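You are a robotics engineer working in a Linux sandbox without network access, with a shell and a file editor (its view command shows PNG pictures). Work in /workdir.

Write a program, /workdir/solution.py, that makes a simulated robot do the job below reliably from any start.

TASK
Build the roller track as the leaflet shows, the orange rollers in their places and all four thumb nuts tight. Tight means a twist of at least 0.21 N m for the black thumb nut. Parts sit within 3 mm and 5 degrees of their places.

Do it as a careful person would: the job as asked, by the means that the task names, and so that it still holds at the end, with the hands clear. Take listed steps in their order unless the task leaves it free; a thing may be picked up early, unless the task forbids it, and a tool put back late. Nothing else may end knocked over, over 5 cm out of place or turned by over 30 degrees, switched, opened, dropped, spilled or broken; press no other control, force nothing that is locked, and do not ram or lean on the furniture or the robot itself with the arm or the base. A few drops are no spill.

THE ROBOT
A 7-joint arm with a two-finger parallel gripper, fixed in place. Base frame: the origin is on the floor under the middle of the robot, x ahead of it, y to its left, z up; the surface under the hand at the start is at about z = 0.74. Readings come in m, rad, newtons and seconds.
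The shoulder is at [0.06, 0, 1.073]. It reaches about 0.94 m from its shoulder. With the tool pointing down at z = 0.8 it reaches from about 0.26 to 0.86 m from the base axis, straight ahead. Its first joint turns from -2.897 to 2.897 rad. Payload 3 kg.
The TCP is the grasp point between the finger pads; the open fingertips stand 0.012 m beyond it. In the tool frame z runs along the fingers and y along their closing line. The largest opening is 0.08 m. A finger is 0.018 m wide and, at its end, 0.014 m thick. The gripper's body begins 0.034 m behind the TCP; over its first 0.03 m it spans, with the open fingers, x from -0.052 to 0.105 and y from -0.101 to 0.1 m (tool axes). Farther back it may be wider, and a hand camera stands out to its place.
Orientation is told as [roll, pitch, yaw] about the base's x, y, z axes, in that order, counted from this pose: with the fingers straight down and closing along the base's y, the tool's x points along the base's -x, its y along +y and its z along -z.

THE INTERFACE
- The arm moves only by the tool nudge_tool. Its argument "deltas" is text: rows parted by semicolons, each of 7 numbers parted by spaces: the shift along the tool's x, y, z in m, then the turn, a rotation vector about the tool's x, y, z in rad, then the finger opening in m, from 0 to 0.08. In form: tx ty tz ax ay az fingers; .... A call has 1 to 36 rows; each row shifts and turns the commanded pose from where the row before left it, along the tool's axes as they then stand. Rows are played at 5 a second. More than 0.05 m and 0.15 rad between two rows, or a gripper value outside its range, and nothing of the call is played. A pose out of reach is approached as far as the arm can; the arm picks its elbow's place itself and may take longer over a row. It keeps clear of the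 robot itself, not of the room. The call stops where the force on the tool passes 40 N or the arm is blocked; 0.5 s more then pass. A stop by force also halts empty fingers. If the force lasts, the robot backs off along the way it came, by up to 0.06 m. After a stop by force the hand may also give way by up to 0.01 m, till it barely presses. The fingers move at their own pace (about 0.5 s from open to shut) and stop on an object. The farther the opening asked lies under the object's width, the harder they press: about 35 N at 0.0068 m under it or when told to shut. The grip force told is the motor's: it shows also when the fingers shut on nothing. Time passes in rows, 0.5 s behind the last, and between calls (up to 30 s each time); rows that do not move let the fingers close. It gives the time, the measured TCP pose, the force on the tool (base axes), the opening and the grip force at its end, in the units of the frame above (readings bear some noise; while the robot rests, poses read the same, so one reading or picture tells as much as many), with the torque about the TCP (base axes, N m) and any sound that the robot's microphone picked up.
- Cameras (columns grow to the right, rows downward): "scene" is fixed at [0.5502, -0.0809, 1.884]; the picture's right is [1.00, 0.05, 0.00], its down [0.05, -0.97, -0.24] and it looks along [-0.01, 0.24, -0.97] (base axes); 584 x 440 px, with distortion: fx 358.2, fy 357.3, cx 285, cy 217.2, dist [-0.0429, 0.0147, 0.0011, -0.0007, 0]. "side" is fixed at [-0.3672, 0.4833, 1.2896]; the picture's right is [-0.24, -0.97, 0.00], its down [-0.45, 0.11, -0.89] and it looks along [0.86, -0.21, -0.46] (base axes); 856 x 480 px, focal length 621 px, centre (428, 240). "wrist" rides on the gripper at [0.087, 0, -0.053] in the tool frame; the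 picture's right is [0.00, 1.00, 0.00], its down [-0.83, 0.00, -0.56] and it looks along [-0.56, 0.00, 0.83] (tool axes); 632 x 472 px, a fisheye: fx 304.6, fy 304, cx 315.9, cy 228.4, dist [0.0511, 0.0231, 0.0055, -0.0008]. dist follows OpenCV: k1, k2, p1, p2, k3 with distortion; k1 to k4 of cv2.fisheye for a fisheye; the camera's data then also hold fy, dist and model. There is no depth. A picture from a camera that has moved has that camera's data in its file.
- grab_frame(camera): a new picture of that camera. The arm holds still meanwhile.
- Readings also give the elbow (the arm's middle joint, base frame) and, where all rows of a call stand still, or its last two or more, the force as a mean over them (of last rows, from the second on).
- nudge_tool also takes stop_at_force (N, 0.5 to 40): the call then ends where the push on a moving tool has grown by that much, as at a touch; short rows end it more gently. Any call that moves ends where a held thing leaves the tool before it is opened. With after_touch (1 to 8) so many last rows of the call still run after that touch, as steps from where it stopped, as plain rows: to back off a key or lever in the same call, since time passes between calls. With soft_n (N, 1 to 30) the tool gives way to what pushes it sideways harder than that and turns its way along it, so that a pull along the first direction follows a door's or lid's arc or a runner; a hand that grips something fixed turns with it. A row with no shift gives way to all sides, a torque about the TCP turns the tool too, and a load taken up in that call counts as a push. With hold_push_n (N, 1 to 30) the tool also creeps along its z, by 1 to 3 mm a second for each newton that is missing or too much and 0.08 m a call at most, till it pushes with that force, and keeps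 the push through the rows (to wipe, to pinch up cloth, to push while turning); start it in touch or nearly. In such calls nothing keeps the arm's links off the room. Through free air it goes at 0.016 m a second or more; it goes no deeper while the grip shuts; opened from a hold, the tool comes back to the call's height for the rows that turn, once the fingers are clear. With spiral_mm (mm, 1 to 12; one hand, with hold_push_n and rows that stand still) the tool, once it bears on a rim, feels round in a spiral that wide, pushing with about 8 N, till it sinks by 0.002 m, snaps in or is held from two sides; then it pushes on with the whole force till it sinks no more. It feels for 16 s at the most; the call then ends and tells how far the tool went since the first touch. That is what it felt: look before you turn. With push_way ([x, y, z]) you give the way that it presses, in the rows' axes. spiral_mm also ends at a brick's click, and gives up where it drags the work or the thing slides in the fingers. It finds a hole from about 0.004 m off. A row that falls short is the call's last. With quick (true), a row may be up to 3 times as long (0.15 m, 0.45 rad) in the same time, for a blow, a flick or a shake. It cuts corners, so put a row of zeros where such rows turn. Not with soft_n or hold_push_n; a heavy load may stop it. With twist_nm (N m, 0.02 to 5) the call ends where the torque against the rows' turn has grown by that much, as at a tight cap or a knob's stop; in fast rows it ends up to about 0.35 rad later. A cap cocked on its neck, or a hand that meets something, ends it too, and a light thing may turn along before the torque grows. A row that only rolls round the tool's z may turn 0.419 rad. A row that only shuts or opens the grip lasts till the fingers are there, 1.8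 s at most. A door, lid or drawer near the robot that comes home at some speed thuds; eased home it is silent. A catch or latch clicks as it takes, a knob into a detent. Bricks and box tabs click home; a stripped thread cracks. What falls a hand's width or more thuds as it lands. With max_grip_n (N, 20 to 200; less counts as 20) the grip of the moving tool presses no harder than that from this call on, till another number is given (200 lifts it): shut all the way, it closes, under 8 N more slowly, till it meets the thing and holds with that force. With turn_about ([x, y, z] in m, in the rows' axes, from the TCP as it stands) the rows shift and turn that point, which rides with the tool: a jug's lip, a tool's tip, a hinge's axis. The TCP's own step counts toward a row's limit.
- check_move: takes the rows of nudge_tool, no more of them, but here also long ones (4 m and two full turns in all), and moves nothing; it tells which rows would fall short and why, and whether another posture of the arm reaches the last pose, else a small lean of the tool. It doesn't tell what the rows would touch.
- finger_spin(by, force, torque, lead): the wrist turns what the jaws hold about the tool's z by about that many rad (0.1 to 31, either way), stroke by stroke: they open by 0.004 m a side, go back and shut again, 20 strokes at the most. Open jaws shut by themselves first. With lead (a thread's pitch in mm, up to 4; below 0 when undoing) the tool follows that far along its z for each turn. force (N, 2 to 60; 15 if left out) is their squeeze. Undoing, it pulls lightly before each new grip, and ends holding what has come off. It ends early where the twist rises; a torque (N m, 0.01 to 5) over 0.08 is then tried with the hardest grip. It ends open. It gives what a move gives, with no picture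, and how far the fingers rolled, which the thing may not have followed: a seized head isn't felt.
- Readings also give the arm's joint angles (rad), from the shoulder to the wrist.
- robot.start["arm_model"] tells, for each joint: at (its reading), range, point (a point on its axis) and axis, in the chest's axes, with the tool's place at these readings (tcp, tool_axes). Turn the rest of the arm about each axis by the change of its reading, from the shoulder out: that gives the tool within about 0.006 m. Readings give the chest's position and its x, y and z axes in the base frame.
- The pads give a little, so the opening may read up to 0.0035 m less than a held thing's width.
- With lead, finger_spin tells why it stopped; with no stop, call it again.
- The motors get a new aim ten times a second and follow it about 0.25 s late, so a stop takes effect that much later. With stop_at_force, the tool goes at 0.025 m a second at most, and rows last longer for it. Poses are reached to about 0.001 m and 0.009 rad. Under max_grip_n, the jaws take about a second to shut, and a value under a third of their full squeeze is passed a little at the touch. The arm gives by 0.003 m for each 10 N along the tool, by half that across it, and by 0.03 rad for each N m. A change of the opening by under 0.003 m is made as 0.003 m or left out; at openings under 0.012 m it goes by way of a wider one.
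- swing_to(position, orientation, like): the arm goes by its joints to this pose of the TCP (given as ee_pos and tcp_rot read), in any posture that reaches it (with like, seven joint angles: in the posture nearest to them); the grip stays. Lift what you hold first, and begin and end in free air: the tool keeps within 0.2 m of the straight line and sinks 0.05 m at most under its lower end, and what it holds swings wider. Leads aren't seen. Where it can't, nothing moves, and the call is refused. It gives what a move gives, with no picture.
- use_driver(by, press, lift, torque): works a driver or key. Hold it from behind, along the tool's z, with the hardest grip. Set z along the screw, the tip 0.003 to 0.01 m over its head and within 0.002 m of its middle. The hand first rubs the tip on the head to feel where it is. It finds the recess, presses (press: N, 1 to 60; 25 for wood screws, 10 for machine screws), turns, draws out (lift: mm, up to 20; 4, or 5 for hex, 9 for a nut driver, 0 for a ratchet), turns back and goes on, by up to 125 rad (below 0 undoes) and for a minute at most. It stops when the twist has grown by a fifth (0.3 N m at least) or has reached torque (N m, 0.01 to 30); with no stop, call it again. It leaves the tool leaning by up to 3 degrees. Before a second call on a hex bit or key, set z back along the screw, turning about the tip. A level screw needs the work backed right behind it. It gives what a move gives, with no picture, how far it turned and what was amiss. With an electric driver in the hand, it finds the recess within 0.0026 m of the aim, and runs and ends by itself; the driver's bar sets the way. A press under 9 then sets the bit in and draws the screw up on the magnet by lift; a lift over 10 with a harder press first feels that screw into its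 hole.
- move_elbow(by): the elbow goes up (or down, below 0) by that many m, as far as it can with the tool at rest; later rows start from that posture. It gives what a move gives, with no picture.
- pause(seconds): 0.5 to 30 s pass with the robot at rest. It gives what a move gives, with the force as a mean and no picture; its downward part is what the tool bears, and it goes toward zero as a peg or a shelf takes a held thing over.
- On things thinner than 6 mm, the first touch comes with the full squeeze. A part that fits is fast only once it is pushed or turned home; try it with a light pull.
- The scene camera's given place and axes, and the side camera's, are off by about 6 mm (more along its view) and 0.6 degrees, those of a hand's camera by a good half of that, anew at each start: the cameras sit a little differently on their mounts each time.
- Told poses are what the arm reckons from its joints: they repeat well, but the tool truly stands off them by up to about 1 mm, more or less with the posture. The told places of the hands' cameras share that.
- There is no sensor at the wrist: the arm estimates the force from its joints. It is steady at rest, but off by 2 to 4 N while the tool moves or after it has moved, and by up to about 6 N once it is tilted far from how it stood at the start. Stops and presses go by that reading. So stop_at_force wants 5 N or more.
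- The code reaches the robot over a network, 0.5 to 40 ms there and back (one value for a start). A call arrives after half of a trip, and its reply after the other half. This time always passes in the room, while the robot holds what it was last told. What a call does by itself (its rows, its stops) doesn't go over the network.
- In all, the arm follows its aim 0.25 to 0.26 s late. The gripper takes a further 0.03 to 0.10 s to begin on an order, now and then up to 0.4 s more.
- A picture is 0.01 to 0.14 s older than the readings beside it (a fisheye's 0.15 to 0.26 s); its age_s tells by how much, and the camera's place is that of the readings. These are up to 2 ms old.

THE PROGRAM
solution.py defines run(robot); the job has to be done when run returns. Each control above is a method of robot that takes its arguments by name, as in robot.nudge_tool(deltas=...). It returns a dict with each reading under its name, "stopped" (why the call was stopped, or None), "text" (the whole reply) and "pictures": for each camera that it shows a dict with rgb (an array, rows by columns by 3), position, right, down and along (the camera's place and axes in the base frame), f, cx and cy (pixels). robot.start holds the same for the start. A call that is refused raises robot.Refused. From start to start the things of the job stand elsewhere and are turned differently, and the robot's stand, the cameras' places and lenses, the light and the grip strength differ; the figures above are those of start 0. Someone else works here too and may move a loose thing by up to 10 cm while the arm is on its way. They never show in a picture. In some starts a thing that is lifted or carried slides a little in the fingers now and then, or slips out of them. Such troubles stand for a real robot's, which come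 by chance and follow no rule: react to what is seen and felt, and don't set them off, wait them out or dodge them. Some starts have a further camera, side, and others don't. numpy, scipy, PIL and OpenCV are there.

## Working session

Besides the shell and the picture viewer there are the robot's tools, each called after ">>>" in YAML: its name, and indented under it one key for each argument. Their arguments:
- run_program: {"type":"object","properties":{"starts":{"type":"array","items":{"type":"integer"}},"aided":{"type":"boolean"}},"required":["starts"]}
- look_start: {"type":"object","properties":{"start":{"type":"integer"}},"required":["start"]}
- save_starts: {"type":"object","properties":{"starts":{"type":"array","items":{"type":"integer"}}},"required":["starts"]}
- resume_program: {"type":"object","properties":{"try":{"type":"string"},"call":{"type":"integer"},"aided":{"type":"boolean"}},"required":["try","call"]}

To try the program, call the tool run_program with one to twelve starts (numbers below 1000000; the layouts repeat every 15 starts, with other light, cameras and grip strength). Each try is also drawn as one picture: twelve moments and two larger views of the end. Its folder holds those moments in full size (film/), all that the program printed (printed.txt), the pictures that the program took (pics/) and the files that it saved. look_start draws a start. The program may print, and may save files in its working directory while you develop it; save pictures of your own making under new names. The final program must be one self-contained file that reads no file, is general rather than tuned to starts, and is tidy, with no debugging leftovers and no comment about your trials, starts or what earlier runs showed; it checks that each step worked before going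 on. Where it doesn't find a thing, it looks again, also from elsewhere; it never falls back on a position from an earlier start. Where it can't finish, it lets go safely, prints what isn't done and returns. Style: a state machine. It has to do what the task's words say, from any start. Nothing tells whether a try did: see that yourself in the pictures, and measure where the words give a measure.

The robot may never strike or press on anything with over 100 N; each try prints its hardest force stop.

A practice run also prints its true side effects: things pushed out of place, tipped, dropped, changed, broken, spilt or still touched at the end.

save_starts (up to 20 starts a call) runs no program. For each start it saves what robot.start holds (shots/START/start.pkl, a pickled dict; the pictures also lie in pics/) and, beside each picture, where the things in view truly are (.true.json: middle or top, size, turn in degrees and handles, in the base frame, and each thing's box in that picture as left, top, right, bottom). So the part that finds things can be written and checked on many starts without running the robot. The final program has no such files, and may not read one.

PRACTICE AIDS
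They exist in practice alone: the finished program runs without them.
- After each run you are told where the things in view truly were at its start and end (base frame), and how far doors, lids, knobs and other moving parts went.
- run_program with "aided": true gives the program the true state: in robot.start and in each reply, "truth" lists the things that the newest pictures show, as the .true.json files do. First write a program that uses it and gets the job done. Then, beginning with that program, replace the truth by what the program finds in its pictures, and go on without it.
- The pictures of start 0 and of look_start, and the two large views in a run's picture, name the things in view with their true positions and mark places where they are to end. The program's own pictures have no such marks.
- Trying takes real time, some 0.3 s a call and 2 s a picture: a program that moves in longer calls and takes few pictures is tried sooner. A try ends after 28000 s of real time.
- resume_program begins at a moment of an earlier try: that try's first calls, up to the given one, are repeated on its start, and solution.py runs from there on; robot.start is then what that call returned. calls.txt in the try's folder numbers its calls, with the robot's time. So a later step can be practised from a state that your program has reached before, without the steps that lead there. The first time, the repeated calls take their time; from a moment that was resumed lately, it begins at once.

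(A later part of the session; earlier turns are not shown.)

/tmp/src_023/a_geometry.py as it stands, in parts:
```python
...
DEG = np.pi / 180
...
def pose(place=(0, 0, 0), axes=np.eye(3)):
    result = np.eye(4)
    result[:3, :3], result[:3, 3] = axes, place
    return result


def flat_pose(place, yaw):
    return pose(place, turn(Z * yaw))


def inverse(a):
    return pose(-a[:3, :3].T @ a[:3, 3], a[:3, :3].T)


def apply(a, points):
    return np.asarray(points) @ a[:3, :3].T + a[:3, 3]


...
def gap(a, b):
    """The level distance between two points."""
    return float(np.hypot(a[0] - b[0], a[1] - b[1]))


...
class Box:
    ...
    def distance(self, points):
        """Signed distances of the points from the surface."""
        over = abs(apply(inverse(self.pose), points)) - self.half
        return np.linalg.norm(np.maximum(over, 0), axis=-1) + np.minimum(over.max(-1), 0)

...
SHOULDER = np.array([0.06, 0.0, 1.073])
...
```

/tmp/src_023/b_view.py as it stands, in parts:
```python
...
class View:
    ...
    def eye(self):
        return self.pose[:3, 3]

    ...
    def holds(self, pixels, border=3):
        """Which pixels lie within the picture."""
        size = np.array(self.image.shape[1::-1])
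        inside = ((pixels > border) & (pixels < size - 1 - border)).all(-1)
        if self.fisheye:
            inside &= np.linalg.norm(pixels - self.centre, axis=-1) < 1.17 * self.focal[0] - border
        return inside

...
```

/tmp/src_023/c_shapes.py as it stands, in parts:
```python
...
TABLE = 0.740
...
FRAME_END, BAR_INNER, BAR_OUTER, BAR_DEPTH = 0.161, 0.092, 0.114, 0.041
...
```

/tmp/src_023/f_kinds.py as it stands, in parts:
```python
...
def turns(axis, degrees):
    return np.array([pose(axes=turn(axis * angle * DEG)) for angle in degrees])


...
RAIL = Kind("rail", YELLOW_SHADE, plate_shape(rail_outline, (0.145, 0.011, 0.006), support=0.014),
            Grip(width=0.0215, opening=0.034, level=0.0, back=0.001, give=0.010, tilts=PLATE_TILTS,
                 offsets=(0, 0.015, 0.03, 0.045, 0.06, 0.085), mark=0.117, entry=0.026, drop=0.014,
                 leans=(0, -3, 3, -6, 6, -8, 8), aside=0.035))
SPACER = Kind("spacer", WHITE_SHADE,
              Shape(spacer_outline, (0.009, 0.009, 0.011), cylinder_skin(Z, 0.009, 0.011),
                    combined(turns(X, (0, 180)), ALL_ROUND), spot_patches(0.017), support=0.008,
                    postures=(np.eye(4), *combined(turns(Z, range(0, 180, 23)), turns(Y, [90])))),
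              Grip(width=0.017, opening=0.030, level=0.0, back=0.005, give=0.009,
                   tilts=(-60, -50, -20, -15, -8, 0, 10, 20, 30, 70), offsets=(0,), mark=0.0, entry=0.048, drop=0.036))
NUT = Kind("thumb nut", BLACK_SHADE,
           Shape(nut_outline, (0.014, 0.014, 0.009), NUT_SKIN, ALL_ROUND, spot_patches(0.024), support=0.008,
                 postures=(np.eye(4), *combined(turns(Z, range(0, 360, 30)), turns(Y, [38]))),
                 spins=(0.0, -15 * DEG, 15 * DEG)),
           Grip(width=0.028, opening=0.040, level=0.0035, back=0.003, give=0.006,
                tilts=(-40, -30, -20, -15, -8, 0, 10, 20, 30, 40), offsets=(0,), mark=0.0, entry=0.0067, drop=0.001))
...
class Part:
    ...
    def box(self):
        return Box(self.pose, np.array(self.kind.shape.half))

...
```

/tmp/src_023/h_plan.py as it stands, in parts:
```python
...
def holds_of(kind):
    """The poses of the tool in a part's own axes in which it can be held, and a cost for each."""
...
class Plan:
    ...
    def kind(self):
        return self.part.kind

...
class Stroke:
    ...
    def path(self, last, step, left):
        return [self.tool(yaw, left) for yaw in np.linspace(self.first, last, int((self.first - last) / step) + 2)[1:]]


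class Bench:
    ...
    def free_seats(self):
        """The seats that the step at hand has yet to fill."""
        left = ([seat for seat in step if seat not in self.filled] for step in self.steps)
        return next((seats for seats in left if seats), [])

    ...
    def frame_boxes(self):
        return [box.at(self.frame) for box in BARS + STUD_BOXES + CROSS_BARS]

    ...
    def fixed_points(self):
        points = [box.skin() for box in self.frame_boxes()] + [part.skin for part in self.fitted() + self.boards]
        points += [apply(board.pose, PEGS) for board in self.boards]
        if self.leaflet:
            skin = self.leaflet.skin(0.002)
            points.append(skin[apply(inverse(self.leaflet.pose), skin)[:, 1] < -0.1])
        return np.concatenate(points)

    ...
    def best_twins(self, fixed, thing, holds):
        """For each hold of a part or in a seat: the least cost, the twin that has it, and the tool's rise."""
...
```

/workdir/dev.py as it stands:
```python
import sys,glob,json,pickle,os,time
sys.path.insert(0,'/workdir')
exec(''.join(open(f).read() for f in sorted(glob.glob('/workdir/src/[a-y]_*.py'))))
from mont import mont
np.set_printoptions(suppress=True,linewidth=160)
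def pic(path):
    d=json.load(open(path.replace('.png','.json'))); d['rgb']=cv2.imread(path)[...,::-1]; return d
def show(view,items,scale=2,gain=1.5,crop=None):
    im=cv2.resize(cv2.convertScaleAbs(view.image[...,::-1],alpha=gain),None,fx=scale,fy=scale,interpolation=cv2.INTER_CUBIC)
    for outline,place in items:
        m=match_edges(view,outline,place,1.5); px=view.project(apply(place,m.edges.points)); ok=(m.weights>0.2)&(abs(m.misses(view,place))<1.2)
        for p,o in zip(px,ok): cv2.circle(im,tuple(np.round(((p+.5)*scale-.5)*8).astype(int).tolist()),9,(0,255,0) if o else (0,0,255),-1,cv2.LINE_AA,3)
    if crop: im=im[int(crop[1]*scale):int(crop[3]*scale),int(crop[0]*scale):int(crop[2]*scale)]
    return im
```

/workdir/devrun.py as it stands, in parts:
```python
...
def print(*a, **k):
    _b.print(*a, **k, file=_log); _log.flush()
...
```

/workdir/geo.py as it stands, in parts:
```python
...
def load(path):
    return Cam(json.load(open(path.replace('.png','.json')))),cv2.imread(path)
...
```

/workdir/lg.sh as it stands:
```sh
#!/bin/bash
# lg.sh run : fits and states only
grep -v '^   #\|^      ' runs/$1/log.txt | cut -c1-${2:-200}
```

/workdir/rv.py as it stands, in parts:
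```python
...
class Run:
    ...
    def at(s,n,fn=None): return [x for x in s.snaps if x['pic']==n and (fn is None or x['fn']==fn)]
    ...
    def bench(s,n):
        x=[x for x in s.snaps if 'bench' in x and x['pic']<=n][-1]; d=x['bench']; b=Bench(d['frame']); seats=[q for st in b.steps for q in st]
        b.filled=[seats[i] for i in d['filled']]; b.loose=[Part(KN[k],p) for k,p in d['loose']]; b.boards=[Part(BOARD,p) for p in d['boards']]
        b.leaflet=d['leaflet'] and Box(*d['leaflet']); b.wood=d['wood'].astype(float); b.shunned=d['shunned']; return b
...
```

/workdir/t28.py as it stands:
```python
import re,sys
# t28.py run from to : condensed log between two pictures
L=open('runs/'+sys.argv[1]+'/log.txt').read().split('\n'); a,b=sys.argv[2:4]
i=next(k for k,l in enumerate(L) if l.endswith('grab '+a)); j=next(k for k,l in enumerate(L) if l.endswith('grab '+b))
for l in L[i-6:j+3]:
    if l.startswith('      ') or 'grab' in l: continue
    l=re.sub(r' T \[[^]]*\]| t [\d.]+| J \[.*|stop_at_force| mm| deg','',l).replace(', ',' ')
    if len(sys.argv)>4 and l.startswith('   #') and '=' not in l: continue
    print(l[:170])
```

```bash
cd /workdir; python3 t28.py 023_start57 135 137 | head -30; grep -A14 '^== SURVEY' runs/023_start57/log.txt | grep -v '^   #' | tail -5;  ./lg.sh 023_start57 | sed -n '/carry>SURVEY/,+14p'; grep -B1 -A3 'thumb nut \[' runs/023_start57/log.txt | grep 'thumb nut \[' ; python3 rv.py 4 0.62 023_start57:-135,-136,-140,-147 023_start52:-94,-95,-96,-97 023_start51:-122,-123,-124,-133 023_start55:-145,-146,-147,-156
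```

```text
   fit_seated @134 OK q 0.67 n 96:0.7 32:0.6 [-0.1 0.1 -0.7; 1.2 0.9 -0.0]
== CHOOSE 
   plan thumb nut from [0.4318 0.1494 0.7494] to [0.101  0.103  0.0563] offset -1 tilt -0 short 0
== INSPECT thumb nut
   #483  25  [0.4338 0.1453 0.8355] [0.038 -0.236 0.737] F [-1.3 1.1 -0.5] w 0.0405 0.1 
   #484  4  [0.433 0.1459 0.8345] [0.038 -0.236 0.737] F [-1.1 1.2 -0.3] w 0.0405 0.0 
   fit_lying @135 OK q 0.67 n 48:0.5 16:1.0 [-0.8 0.1 -0.0; -1.1 -2.5 -0.0]
== GRASP thumb nut
   #486  4  [0.4321 0.1482 0.7904] [0.021 -0.19 0.731] F [0.6 0.6 -0.6] w 0.0405 0.2 
   #487  1 =8.0 [0.4313 0.149 0.7606] [0.021 -0.19 0.731] F [0.6 1.0 -1.3] w 0.0405 0.0 
   #488  1  [0.4312 0.1491 0.7605] [0.021 -0.19 0.731] F [0.7 1.0 -1.5] w 0.0274 28.0 
   fit_held @136 OK q 0.67 n 29:0.4 16:1.0 [-0.3 0.4 0.0; -0.0 -0.0 -0.0]
== CARRY thumb nut
   #490  2  [0.4311 0.149 0.7802] [0.021 -0.19 0.731] F [1.2 0.4 -1.6] w 0.0168 0.0 
   #491  1  [0.4312 0.1491 0.7804] [0.021 -0.19 0.731] F [1.4 0.3 -1.8] w 0.0401 0.1 
!! carry>SURVEY thumb nut @136
== SURVEY 
   #492  18  [0.7962 0.0586 1.0057] [-0.004 0.208 0.97] F [1.3 -1.3 0.5] w 0.0401 0.1 
   #493  2  [0.7962 0.0586 1.0057] [-0.004 0.208 0.97] F [1.2 -1.3 0.6] w 0.0801 0.0 
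   #495  12  [0.639 0.1657 1.0053] [-0.002 0.21 0.97] F [2.9 -0.7 -0.1] w 0.0801 0.1 
== SURVEY 
--
== SURVEY 
!! carry>SURVEY thumb nut @136
== SURVEY 
   seek_frame q 0.86 [-0.3 -0.2 0.0 mm; 0.0 0.0 0.1 deg]
   mount [1.1 4.7 -4.2 mm; -0.1 -0.1 -0.0 deg] frame [0.5286 0.4007 0.785 ] 145.6762918325603 cpu 47
== CHOOSE 
   plan thumb nut from [0.43   0.1516 0.7496] to [0.101  0.103  0.0563] offset -1 tilt -0 short 0
== INSPECT thumb nut
   fit_lying @147 OK q 0.67 n 48:0.5 16:1.0 [-0.1 0.5 -0.0 mm; -1.6 0.8 -0.0 deg]
== GRASP thumb nut
   fit_held @148 OK q 0.69 n 34:0.5 16:1.0 [0.6 0.5 -0.0 mm; -0.1 -0.3 -0.0 deg]
== CARRY thumb nut
== ALIGN thumb nut
   fit_held @149 OK q 0.90 n 34:0.8 16:1.0 [0.0 0.1 0.2 mm; -0.1 -0.5 0.0 deg]
   fit_frame @149 OK q 0.87 n 52:0.9 13:1.0 13:0.8 235:0.8 [0.2 -0.3 0.0 mm; 0.0 0.0 -0.0 deg]
   fit_held @150 OK q 0.84 n 35:0.7 16:1.0 [0.0 0.1 0.0 mm; -0.1 -0.2 0.0 deg]
      thumb nut [0.4964 0.1709 0.7514] yaw -9 slant 44
      thumb nut [0.2853 0.3515 0.757 ] yaw 0 slant 0
      thumb nut [0.4318 0.1494 0.7494] yaw -92 slant 14
      thumb nut [0.3683 0.218  0.7524] yaw -118 slant 51
      thumb nut [0.4966 0.1709 0.7518] yaw 90 slant 47
      thumb nut [0.3684 0.218  0.7522] yaw -152 slant 51
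      thumb nut [0.43   0.1516 0.7496] yaw -1 slant 13
```

View /workdir/v/rv.png

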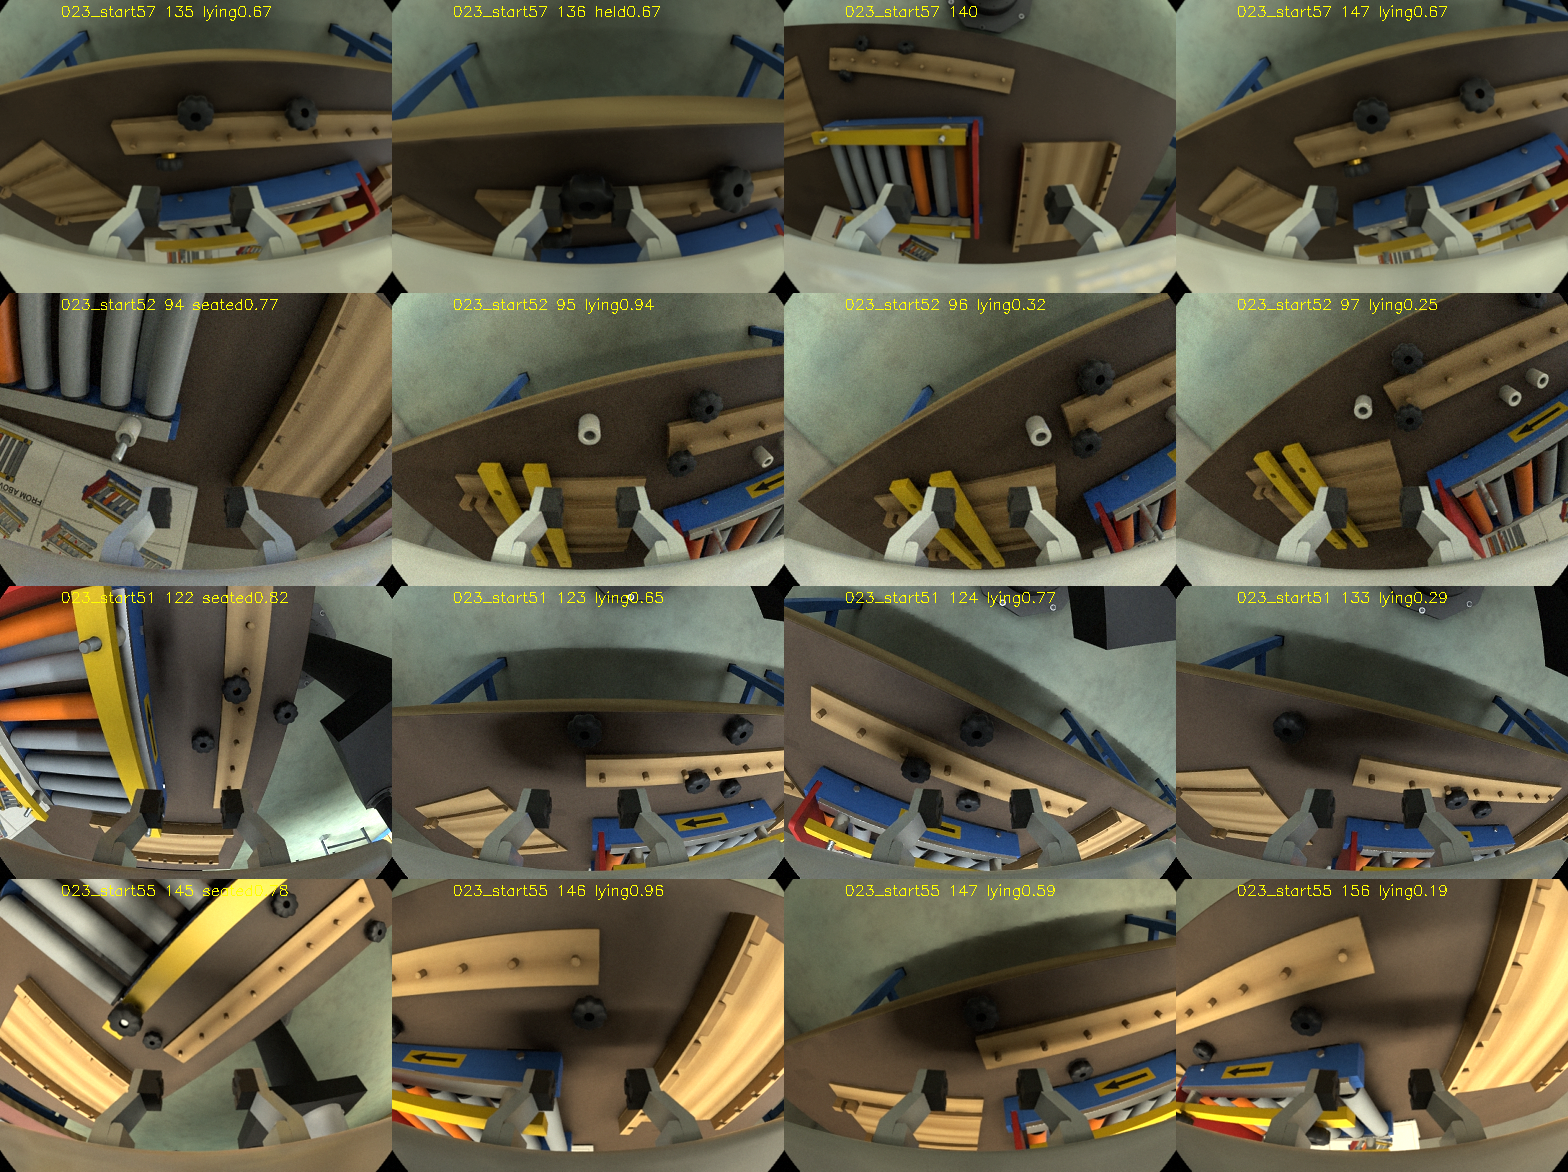

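```bash
cd /workdir && cat > t48.py <<'EOF'
# where do small parts lie in the practice layouts (board axes), and how near to other things?
from rv import *
runs={}
for d in sorted(glob.glob('runs/02[23]_start*'))+sorted(glob.glob('runs/021_start*')):
    n=os.path.basename(d); s=int(n.split('start')[1])
    if n not in ('022_start33','022_start46'): runs.setdefault(s%15,n)
out={}
for k,n in sorted(runs.items()):
    R=Run(n); x=[x for x in R.snaps if x['fn']=='survey' and x['table'] is not None][0]; out[k]=x['bench']; b=R.bench(x['pic'])
    B=b.boards[0].pose; B=B if B[:3,1]@(B[:3,3]-SHOULDER)>0 else B@turns(Z,[180])[0]
    row=[]
    for p in b.loose:
        if p.kind.small:
            q=apply(inverse(B),p.pose[:3,3]); r=0.009 if p.kind is SPACER else 0.015
            df=min(box.distance(p.pose[:3,3]) for box in b.frame_boxes())-r
            do=min(gap(p.pose[:3,3],o.pose[:3,3])-r-(0.009 if o.kind is SPACER else 0.015) for o in b.loose if o.kind.small and o is not p)
            row.append('%s%4d,%3d f%d o%d'%(p.kind.name[0],q[0]*1e3,q[1]*1e3,df*1e3,do*1e3))
    print(k,'fr',(apply(inverse(B),b.frame[:3,3])[:2]*1e3).astype(int),' | '.join(row))
pickle.dump(runs,open('v/layout_runs.pkl','wb'))
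EOF
python3 t48.py
```

```text
0 fr [  7 191] s   1, 35 f32 o66 | s  94, 43 f30 o75 | s -65,-50 f114 o37 | s  96,-52 f125 o35 | t  37,-47 f111 o35 | t-126,-54 f109 o37 | t 242,-64 f150 o122 | t-174, 17 f43 o56
1 fr [  7 194] s  45,-44 f116 o55 | s-126, 48 f24 o49 | s -59, 43 f29 o27 | s  57, 51 f20 o43 | t 123,-52 f117 o55 | t -89,-34 f100 o58 | t 129, 43 f21 o47 | t  -8, 39 f27 o27
2 fr [ -1 222] s -68, 47 f60 o70 | s 139, 48 f27 o30 | s 160,-41 f118 o18 | s  10,-55 f149 o39 | t -59,-46 f145 o46 | t  74,-51 f129 o39 | t  36, 46 f38 o75 | t 164,  0 f73 o18
3 fr [  5 202] s  48,-49 f103 o24 | s 200,-58 f119 o32 | s-164,  0 f122 o39 | s -56,  7 f81 o24 | t -49,-40 f118 o24 | t 144,-51 f82 o32 | t-102,-12 f109 o26 | t  46, -1 f51 o24
4 fr [ 19 197] s-196,223 f75 o39 | s-191,123 f45 o82 | s-246,-52 f162 o166 | s 260,-30 f130 o136 | t  31,-30 f99 o34 | t -29,-50 f118 o34 | t 120, 47 f21 o88 | t-197,286 f41 o39
5 fr [  8 207] s-218,-18 f127 o61 | s -22, 55 f30 o31 | s-145,-51 f144 o59 | s  53,-18 f100 o46 | t  -9,-51 f130 o23 | t 123,-29 f100 o46 | t -23,  0 f79 o23 | t -86,  8 f75 o33
6 fr [ 13 217] s-200, 40 f72 o154 | s  94, 63 f31 o38 | s 149, 73 f21 o38 | s-373,-55 f267 o180 | t 182,-58 f147 o111 | t -22, 43 f45 o52 | t  21,-56 f145 o44 | t  53, 10 f78 o43
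7 fr [ 13 218] s 252,-40 f168 o74 | s  50, 53 f44 o24 | s   9, 48 f45 o24 | s -85,-54 f136 o58 | t  -2,-45 f131 o58 | t-119, 32 f40 o68 | t 147,-37 f140 o31 | t 173, 17 f88 o31
8 fr [  4 220] s-171, 59 f41 o40 | s 187,-55 f151 o62 | s -39,  0 f98 o28 | s   5,-13 f111 o28 | t 102,-37 f126 o62 | t 168, 57 f31 o85 | t -92,-53 f146 o45 | t-144,  1 f92 o40
9 fr [  8 229] s -71, 60 f34 o45 | s  34,-41 f149 o32 | s 186,-56 f182 o60 | s-119, 20 f68 o45 | t  96, 33 f76 o34 | t 102,-50 f160 o44 | t -20,-66 f160 o35 | t  34, 14 f87 o32
10 fr [ 16 209] s-176,-38 f131 o60 | s -83, 55 f32 o67 | s 243,-39 f139 o52 | s-193,169 f59 o100 | t 168,-51 f129 o52 | t -52,-48 f130 o84 | t  72, 60 f19 o117 | t-174, 46 f44 o60
11 fr [ 17 231] s -71,-48 f159 o28 | s  53,-46 f154 o25 | s 289,-58 f196 o138 | s  77,-10 f116 o25 | t 152, 29 f68 o61 | t  36, 39 f61 o40 | t -46, 80 f22 o62 | t-123,-48 f154 o28
12 fr [ -6 214] s-298, 15 f156 o130 | s -15, 43 f44 o50 | s -62,-49 f126 o51 | s 165,-48 f166 o41 | t 133, 29 f78 o37 | t   9,-27 f112 o50 | t 102,-31 f132 o37 | t-143,  8 f50 o75
13 fr [ -3 222] s 224, 77 f64 o89 | s-145,-57 f144 o54 | s 191,-50 f166 o100 | s-375,-57 f260 o212 | t 115, 48 f54 o89 | t -18, 50 f41 o83 | t  24,-54 f149 o83 | t-135, 20 f61 o54
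14 fr [  1 219] s 120, 49 f34 o38 | s-155, 57 f52 o40 | s-158,-20 f130 o60 | s  64, 52 f37 o38 | t -90, 56 f41 o40 | t 103,-49 f128 o41 | t -28,-48 f139 o91 | t 173,-34 f111 o41
```

```bash
cd /workdir && cat > t49.py <<'EOF'
# random places for small parts: is there a grasp?
from rv import *
runs=pickle.load(open('v/layout_runs.pkl','rb')); res=[]
for k in map(int,sys.argv[2:]):
    rng=np.random.default_rng(k); R=Run(runs[k]); x=[x for x in R.snaps if x['fn']=='survey' and x['table'] is not None][0]; b=R.bench(x['pic'])
    B=b.boards[0].pose; B=B if B[:3,1]@(B[:3,3]-SHOULDER)>0 else B@turns(Z,[180])[0]
    all_loose=list(b.loose); seats=[q for st in b.steps for q in st]
    for kind,nf,side in ((SPACER,10,0),(SPACER,10,1),(NUT,19,0)):
        b.filled=seats[:nf] if kind is SPACER else seats[:19]
        keep=[p for p in all_loose if p.kind in ((RAIL,NUT) if kind is SPACER else ())]
        b.loose=keep; fixed=b.fixed_points(); holds,hc=holds_of(kind)
        puts=np.array([b.best_twins(fixed,s.at(b.frame),holds)[0] for s in b.free_seats()])
        r=0.015 if kind is NUT else 0.012; n=0
        while n<int(sys.argv[1]):
            q=np.array([rng.uniform(-.38,.3),rng.uniform(-.065,.3),0]); p=apply(B,q); p[2]=TABLE+(0.009 if kind is NUT or side else 0.011)
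            boxes=b.frame_boxes()+[o.box for o in all_loose if not o.kind.small or o in keep]+[b.leaflet]
            d=min(min(bx.distance(p) for bx in boxes), np.linalg.norm(b.wood[:,:2]-p[:2],axis=1).min())-r
            f=apply(inverse(b.frame),p)
            if d<0.017 or d>0.05 or b.boards[0].box.distance(p)<r or (abs(f[0])<FRAME_END+r+.017 and abs(f[1])<BAR_OUTER) or gap(p,SHOULDER)<0.27: continue
            n+=1; part=Part(kind,flat_pose(p,rng.uniform(0,6.3))@(turns(Y,[90])[0] if side else np.eye(4)))
            take=b.best_twins(fixed,part,holds)[0]; c=(take+puts+hc).min(1)
            res.append((k,kind.name,side,q[0],q[1],d,c.min(),c.max(),take.min()))
pickle.dump(res,open('/tmp/t49_%s.pkl'%sys.argv[2],'wb'))
EOF
export OMP_NUM_THREADS=1; time (python3 t49.py 25 0 1 2 3 4 5 6 7 & python3 t49.py 25 8 9 10 11 12 13 14; wait); python3 - <<'EOF'
import pickle,numpy as np
r=pickle.load(open('/tmp/t49_0.pkl','rb'))+pickle.load(open('/tmp/t49_8.pkl','rb'))
for key in (('spacer',0),('spacer',1),('thumb nut',0)):
    a=np.array([x[3:] for x in r if x[1:3]==key]); print(key,len(a),'inf best',np.isinf(a[:,3]).mean().round(3),'inf worst',np.isinf(a[:,4]).mean().round(3),'cost>14',(a[:,3]>14).mean().round(3),'>6',(a[:,3]>6).mean().round(3))
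    for x in r:
        if x[1:3]==key and np.isinf(x[6]): print('    ',x[0],'%d,%d d %d take %.1f'%(x[3]*1e3,x[4]*1e3,x[5]*1e3,x[8]),end=';')
    print()
EOF
```

```text
('spacer', 0) 375 inf best 0.008 inf worst 0.008 cost>14 0.011 >6 0.048
     1 264,286 d 23 take inf;     10 211,265 d 34 take inf;     10 221,242 d 25 take inf;
('spacer', 1) 375 inf best 0.267 inf worst 0.288 cost>14 0.992 >6 1.0
     0 230,285 d 44 take inf;     0 -193,277 d 22 take inf;     0 205,259 d 41 take inf;     0 62,35 d 33 take inf;     0 -195,75 d 18 take inf;     0 204,129 d 23 take inf;     0 -191,192 d 25 take inf;     1 262,287 d 25 take inf;     1 246,276 d 19 take inf;     1 -185,157 d 44 take inf;     1 225,292 d 41 take inf;     1 -220,245 d 20 take inf;     1 -133,40 d 29 take inf;     1 -218,227 d 18 take inf;     2 183,70 d 17 take inf;     2 -161,40 d 28 take inf;     2 -191,272 d 48 take inf;     2 180,109 d 21 take inf;     2 135,37 d 21 take inf;     2 -139,45 d 48 take inf;     2 -178,103 d 19 take inf;     3 -179,70 d 31 take inf;     3 -114,77 d 30 take inf;     3 -36,62 d 19 take inf;     3 -189,219 d 22 take inf;     4 -209,128 d 30 take inf;     4 -201,150 d 36 take inf;     4 -197,88 d 42 take inf;     4 -186,143 d 48 take inf;     4 -90,38 d 32 take inf;     4 -184,140 d 44 take inf;     4 -211,184 d 26 take inf;     5 234,299 d 44 take inf;     5 31,57 d 22 take inf;     6 -193,109 d 33 take inf;     6 -182,201 d 40 take inf;     6 210,112 d 24 take inf;     6 210,171 d 31 take inf;     6 -111,51 d 40 take inf;     6 -197,297 d 25 take inf;     6 -203,157 d 23 take inf;     6 150,70 d 21 take inf;     7 -181,41 d 30 take inf;     7 -198,257 d 41 take inf;     7 -167,115 d 20 take inf;     7 -212,169 d 26 take inf;     7 -187,286 d 19 take inf;     7 -197,191 d 41 take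 inf;     7 -190,106 d 42 take inf;     8 118,34 d 25 take inf;     8 -181,68 d 34 take inf;     8 94,35 d 43 take inf;     9 -186,207 d 46 take inf;     9 -194,250 d 43 take inf;     9 -200,203 d 32 take inf;     9 -210,187 d 20 take inf;     9 -198,234 d 37 take inf;     9 -189,220 d 45 take inf;     9 -174,83 d 27 take inf;     9 -212,255 d 26 take inf;     10 -172,278 d 27 take inf;     10 219,297 d 27 take inf;     10 -175,183 d 46 take inf;     10 -197,114 d 40 take inf;     10 -53,40 d 44 take inf;     10 -189,240 d 25 take inf;     10 -207,299 d 28 take inf;     10 211,271 d 29 take inf;     10 -116,41 d 25 take inf;     11 -194,256 d 44 take inf;     11 -191,273 d 46 take inf;     11 -202,190 d 41 take inf;     11 -212,232 d 29 take inf;     12 -203,200 d 32 take inf;     12 -207,188 d 25 take inf;     12 -217,207 d 18 take inf;     12 -50,35 d 42 take inf;     12 -207,148 d 18 take inf;     12 -226,255 d 24 take inf;     12 -223,278 d 28 take inf;     12 -74,38 d 34 take inf;     12 204,90 d 30 take inf;     12 -57,43 d 32 take inf;     13 202,111 d 25 take inf;     13 212,227 d 28 take inf;     13 -207,208 d 28 take inf;     13 -191,89 d 25 take inf;     13 197,180 d 30 take inf;     13 -198,119 d 30 take inf;     13 165,90 d 20 take inf;     13 -215,268 d 27 take inf;     14 -213,92 d 18 take inf;     14 206,19 d 18 take inf;     14 82,64 d 20 take inf;     14 203,88 d 20 take inf;     14 196,113 d 27 take inf;     14 199,78 d 24 take inf;     14 203,289 d 20 take inf;     14 64,36 d 49 take inf;     14 100,60 d 22 take inf;
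('thumb nut', 0) 375 inf best 0.019 inf worst 0.019 cost>14 0.061 >6 0.171
     1 254,282 d 19 take inf;     1 255,285 d 22 take inf;     1 221,274 d 22 take inf;     1 230,296 d 41 take inf;     10 228,281 d 28 take inf;     10 238,289 d 21 take inf;     10 223,291 d 29 take inf;
real	1m13.297s
user	2m17.936s
sys	0m3.688s
```

```bash
cd /workdir && cat > t50.py <<'EOF'
from rv import *
runs=pickle.load(open('v/layout_runs.pkl','rb'))
for k in sorted(runs):
    R=Run(runs[k]); x=[x for x in R.snaps if x['fn']=='survey' and x['table'] is not None][0]; b=R.bench(x['pic'])
    B=b.boards[0].pose; B=B if B[:3,1]@(B[:3,3]-SHOULDER)>0 else B@turns(Z,[180])[0]
    for p in b.loose:
        if p.kind.small and abs(p.pose[2,2])<0.99:
            q=inverse(B)@p.pose; print(k,p.kind.name,(q[:3,3]*1e3).astype(int),'slant %.0f'%(np.arccos(abs(q[2,2]))/DEG),'axis yaw %.0f'%(np.arctan2(q[1,2],q[0,2])/DEG))
        if p.kind is RAIL and p.pose[2,3]<0.755: print(k,'rail low')
EOF
python3 t50.py
```

```text
0 spacer [ 1 35  4] slant 90 axis yaw 91
1 spacer [ 45 -44   4] slant 90 axis yaw 74
1 thumb nut [-89 -34   5] slant 9 axis yaw -86
2 rail low
2 spacer [-68  47   4] slant 90 axis yaw -85
4 thumb nut [ 31 -30   6] slant 11 axis yaw -89
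5 thumb nut [123 -29   7] slant 43 axis yaw -92
7 thumb nut [-119   32    6] slant 36 axis yaw 82
9 rail low
10 spacer [-176  -38   12] slant 90 axis yaw 81
11 thumb nut [152  29   7] slant 44 axis yaw 89
12 thumb nut [133  29   7] slant 46 axis yaw 90
12 thumb nut [  9 -27   9] slant 46 axis yaw -89
12 thumb nut [102 -31   5] slant 11 axis yaw -90
```

```bash
cd /workdir && cat > t51.py <<'EOF'
# toppled parts at the board's edges: is there a grasp?
from rv import *
runs=pickle.load(open('v/layout_runs.pkl','rb')); res=[]
for k in map(int,sys.argv[2:]):
    rng=np.random.default_rng(k); R=Run(runs[k]); x=[x for x in R.snaps if x['fn']=='survey' and x['table'] is not None][0]; b=R.bench(x['pic'])
    B=b.boards[0].pose; B=B if B[:3,1]@(B[:3,3]-SHOULDER)>0 else B@turns(Z,[180])[0]
    all_loose=list(b.loose); seats=[q for st in b.steps for q in st]
    for kind,case in ((SPACER,'lying'),(SPACER,'lean'),(NUT,'lean'),(NUT,'flat')):
        b.filled=seats[:10] if kind is SPACER else seats[:16]
        keep=[p for p in all_loose if p.kind in ((RAIL,NUT) if kind is SPACER else ())]
        b.loose=keep; fixed=b.fixed_points(); holds,hc=holds_of(kind)
        puts=np.array([b.best_twins(fixed,s.at(b.frame),holds)[0] for s in b.free_seats()]); n=0
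        while n<int(sys.argv[1]):
            s=rng.choice([-1,1]); x=rng.uniform(-.18,.18)
            if case=='lying': q=flat_pose([x,s*rng.uniform(.034,.05),0.005],rng.normal(0,.25))@turns(X,[90])[0]
            elif case=='flat': q=flat_pose([x,s*rng.uniform(.037,.065),0.005],0)
            elif kind is SPACER: q=pose([x,s*0.028,0.009])@turns(X,[s*rng.uniform(20,70)])[0]
            else: q=pose([x,s*0.030,0.007])@turns(X,[-s*rng.uniform(34,47)])[0]
            part=Part(kind,B@q); p=part.pose[:3,3]
            if min(bx.distance(p) for bx in b.frame_boxes()+[o.box for o in keep])<0.03: continue
            n+=1; take=b.best_twins(fixed,part,holds)[0]; c=(take+puts+hc).min(1)
            res.append((k,kind.name,case,s,q[0,3],q[1,3],min(bx.distance(p) for bx in b.frame_boxes()),c.min(),c.max()))
pickle.dump(res,open('/tmp/t51_%s.pkl'%sys.argv[2],'wb'))
EOF
cat > t51s.py <<'EOF'
import pickle,numpy as np
r=pickle.load(open('/tmp/t51_0.pkl','rb'))+pickle.load(open('/tmp/t51_8.pkl','rb'))
for key in sorted({x[1:4] for x in r}):
    a=np.array([x[4:] for x in r if x[1:4]==key]); print(key[:2],int(key[2]),len(a),'inf best',np.isinf(a[:,3]).mean().round(3),'inf worst',np.isinf(a[:,4]).mean().round(3),'median cost %.0f'%np.median(a[:,3]),
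      [(x[0],int(x[4]*1e3),int(x[6]*1e3)) for x in r if x[1:4]==key and np.isinf(x[7])][:8])
EOF
export OMP_NUM_THREADS=1; (python3 t51.py 25 0 1 2 3 4 5 6 7 & python3 t51.py 25 8 9 10 11 12 13 14; wait); python3 t51s.py
```

```text
('spacer', 'lean') -1 159 inf best 0.0 inf worst 0.0 median cost 7 []
('spacer', 'lean') 1 216 inf best 0.005 inf worst 0.005 median cost 6 [(3, 153, 34)]
('spacer', 'lying') -1 175 inf best 0.0 inf worst 0.0 median cost 15 []
('spacer', 'lying') 1 200 inf best 0.02 inf worst 0.025 median cost 17 [(4, 48, 40), (4, 46, 41), (5, 19, 56), (9, -156, 65)]
('thumb nut', 'flat') -1 212 inf best 0.0 inf worst 0.0 median cost 0 []
('thumb nut', 'flat') 1 163 inf best 0.0 inf worst 0.0 median cost 2 []
('thumb nut', 'lean') -1 209 inf best 0.0 inf worst 0.0 median cost 3 []
('thumb nut', 'lean') 1 166 inf best 0.181 inf worst 0.181 median cost 7 [(0, 37, 49), (0, 177, 57), (0, 106, 53), (0, -27, 45), (0, 1, 47), (0, 148, 55), (0, 96, 52), (0, 31, 48)]
```

```bash
cd /workdir; cat > t52.py <<'EOF'
# leaning nuts on the frame's side, for several sets of tilts
from rv import *
runs=pickle.load(open('v/layout_runs.pkl','rb')); res=[]
NUT.grip.tilts=tuple(range(-70,71,10))
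for k in map(int,sys.argv[2:]):
    rng=np.random.default_rng(k); R=Run(runs[k]); x=[x for x in R.snaps if x['fn']=='survey' and x['table'] is not None][0]; b=R.bench(x['pic'])
    B=b.boards[0].pose; B=B if B[:3,1]@(B[:3,3]-SHOULDER)>0 else B@turns(Z,[180])[0]
    seats=[q for st in b.steps for q in st]; b.filled=seats[:16]; b.loose=[]; fixed=b.fixed_points(); holds,hc=holds_of(NUT)
    tilts=np.arctan2(-holds[:,0,2],-holds[:,2,2])/DEG
    puts=np.array([b.best_twins(fixed,s.at(b.frame),holds)[0] for s in b.free_seats()])
    for n in range(int(sys.argv[1])):
        q=pose([rng.uniform(-.18,.18),0.030+rng.uniform(-.003,.004),0.007])@turns(X,[-rng.uniform(34,48)])[0]; part=Part(NUT,B@q)
        d=min(bx.distance(part.pose[:3,3]) for bx in b.frame_boxes())
        if d>0.032: res.append((k,d,tilts,b.best_twins(fixed,part,holds)[0],puts,hc))
pickle.dump(res,open('/tmp/t52_%s.pkl'%sys.argv[2],'wb'))
EOF
export OMP_NUM_THREADS=1; (python3 t52.py 20 0 1 2 3 4 5 6 7 & python3 t52.py 20 8 9 10 11 12 13 14; wait); python3 - <<'EOF'
import pickle,numpy as np,collections
np.set_printoptions(suppress=True,linewidth=160,precision=1)
r=pickle.load(open('/tmp/t52_0.pkl','rb'))+pickle.load(open('/tmp/t52_8.pkl','rb'))
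t=r[0][2]; print(t, r[0][5])
for lo,hi in ((-40,40),(-50,50),(-60,60),(-70,70),(-40,70),(-70,40)):
    m=(t>lo-1)&(t<hi+1); c=np.array([(x[3]+x[4]+x[5])[:,m].min() for x in r]); pick=[int(round(t[m][(x[3]+x[4]+x[5])[:,m].min(0).argmin()])) for x,cc in zip(r,c) if np.isfinite(cc)]
    print(lo,hi,'inf',np.isinf(c).mean().round(3),'>20',(c>20).mean().round(2),sorted(collections.Counter(pick).items()),[(x[0],int(x[1]*1e3)) for x,cc in zip(r,c) if np.isinf(cc)][:8])
for k in (0,1,4): x=next(x for x in r if x[0]==k); print(k,int(x[1]*1e3),'take',x[3]); print(x[4])
EOF
```

```text
[-70. -60. -50. -40. -30. -20. -10.  -0.  10.  20.  30.  40.  50.  60.  70.] [0. 0. 0. 0. 0. 0. 0. 0. 0. 0. 0. 0. 0. 0. 0.]
-40 40 inf 0.215 >20 0.25 [(-40, 108), (-30, 89), (-20, 16), (30, 1), (40, 16)] [(0, 50), (0, 47), (0, 57), (0, 37), (0, 49), (0, 55), (0, 51), (0, 50)]
-50 50 inf 0.058 >20 0.12 [(-50, 82), (-40, 75), (-30, 89), (-20, 16), (40, 10), (50, 4)] [(0, 47), (0, 49), (0, 43), (0, 38), (1, 51), (1, 53), (1, 48), (1, 51)]
-60 60 inf 0.003 >20 0.02 [(-60, 58), (-50, 47), (-40, 75), (-30, 89), (-20, 16), (40, 4), (50, 3)] [(0, 43)]
-70 70 inf 0.0 >20 0.0 [(-70, 8), (-60, 54), (-50, 45), (-40, 75), (-30, 89), (-20, 16), (40, 4), (50, 2)] []
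-40 70 inf 0.038 >20 0.16 [(-40, 104), (-30, 89), (-20, 16), (40, 7), (50, 4), (60, 6), (70, 56)] [(0, 57), (0, 55), (0, 56), (1, 54), (4, 53), (4, 54), (5, 54), (5, 56)]
-70 40 inf 0.0 >20 0.0 [(-70, 9), (-60, 54), (-50, 45), (-40, 75), (-30, 89), (-20, 16), (40, 5)] []
0 50 take [ inf  5.8  6.6  inf  inf  inf  inf  inf  inf  inf  inf  inf  inf 10.7 15.9]
[[14.4  9.   6.3  4.   2.3  1.   0.3  0.   0.3  1.   2.3  4.   6.3  9.  12.3]
 [14.4  9.   6.3  4.   2.3  1.   0.3  0.   0.3  1.   2.3  4.   6.3  9.5 14.7]
 [14.5  9.2  6.4  4.   2.3  1.   0.3  0.   0.3  1.   2.3  4.   6.3  9.1 12.3]
 [26.4 11.2  8.4  4.   2.3  1.   0.3  0.   0.3  1.1  2.3  4.1  6.8 11.5 26.6]]
1 47 take [ inf  2.5  6.5  inf  inf  inf  inf  inf  inf  inf  inf 14.9  inf  5.8  5.8]
[[14.3  9.   6.3  4.   2.3  1.   0.3  0.   0.3  1.   2.3  4.   6.3  9.  12.3]
 [14.4  9.   6.3  4.   2.3  1.   0.3  0.   0.3  1.   2.3  4.   6.3  9.5 14.7]
 [12.5  9.2  6.4  4.   2.3  1.   0.3  4.2  0.5  1.3  2.4  4.2  6.4  9.2 12.5]
 [ inf  inf  inf  4.   2.3  1.   1.4  inf  2.1  1.4  2.5  4.2  6.7 11.4 26.6]]
4 53 take [3.7 2.4 inf inf inf inf inf inf inf inf inf inf inf inf inf]
[[12.7  9.   6.3  4.   2.3  1.   0.3  0.   0.3  1.   2.3  4.   6.3  9.  12.3]
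 [14.4  9.   6.3  4.   2.3  1.   0.3  0.   0.3  1.   2.3  4.   6.3  9.4 14.7]
 [12.6  9.2  6.5  4.   2.3  1.   0.3  0.   0.3  1.   2.3  4.   6.3  9.  12.3]
 [18.5  9.2  6.4  4.   2.3  1.   0.3  0.   0.3  1.   2.3  4.   6.3 11.2 26.3]]
```

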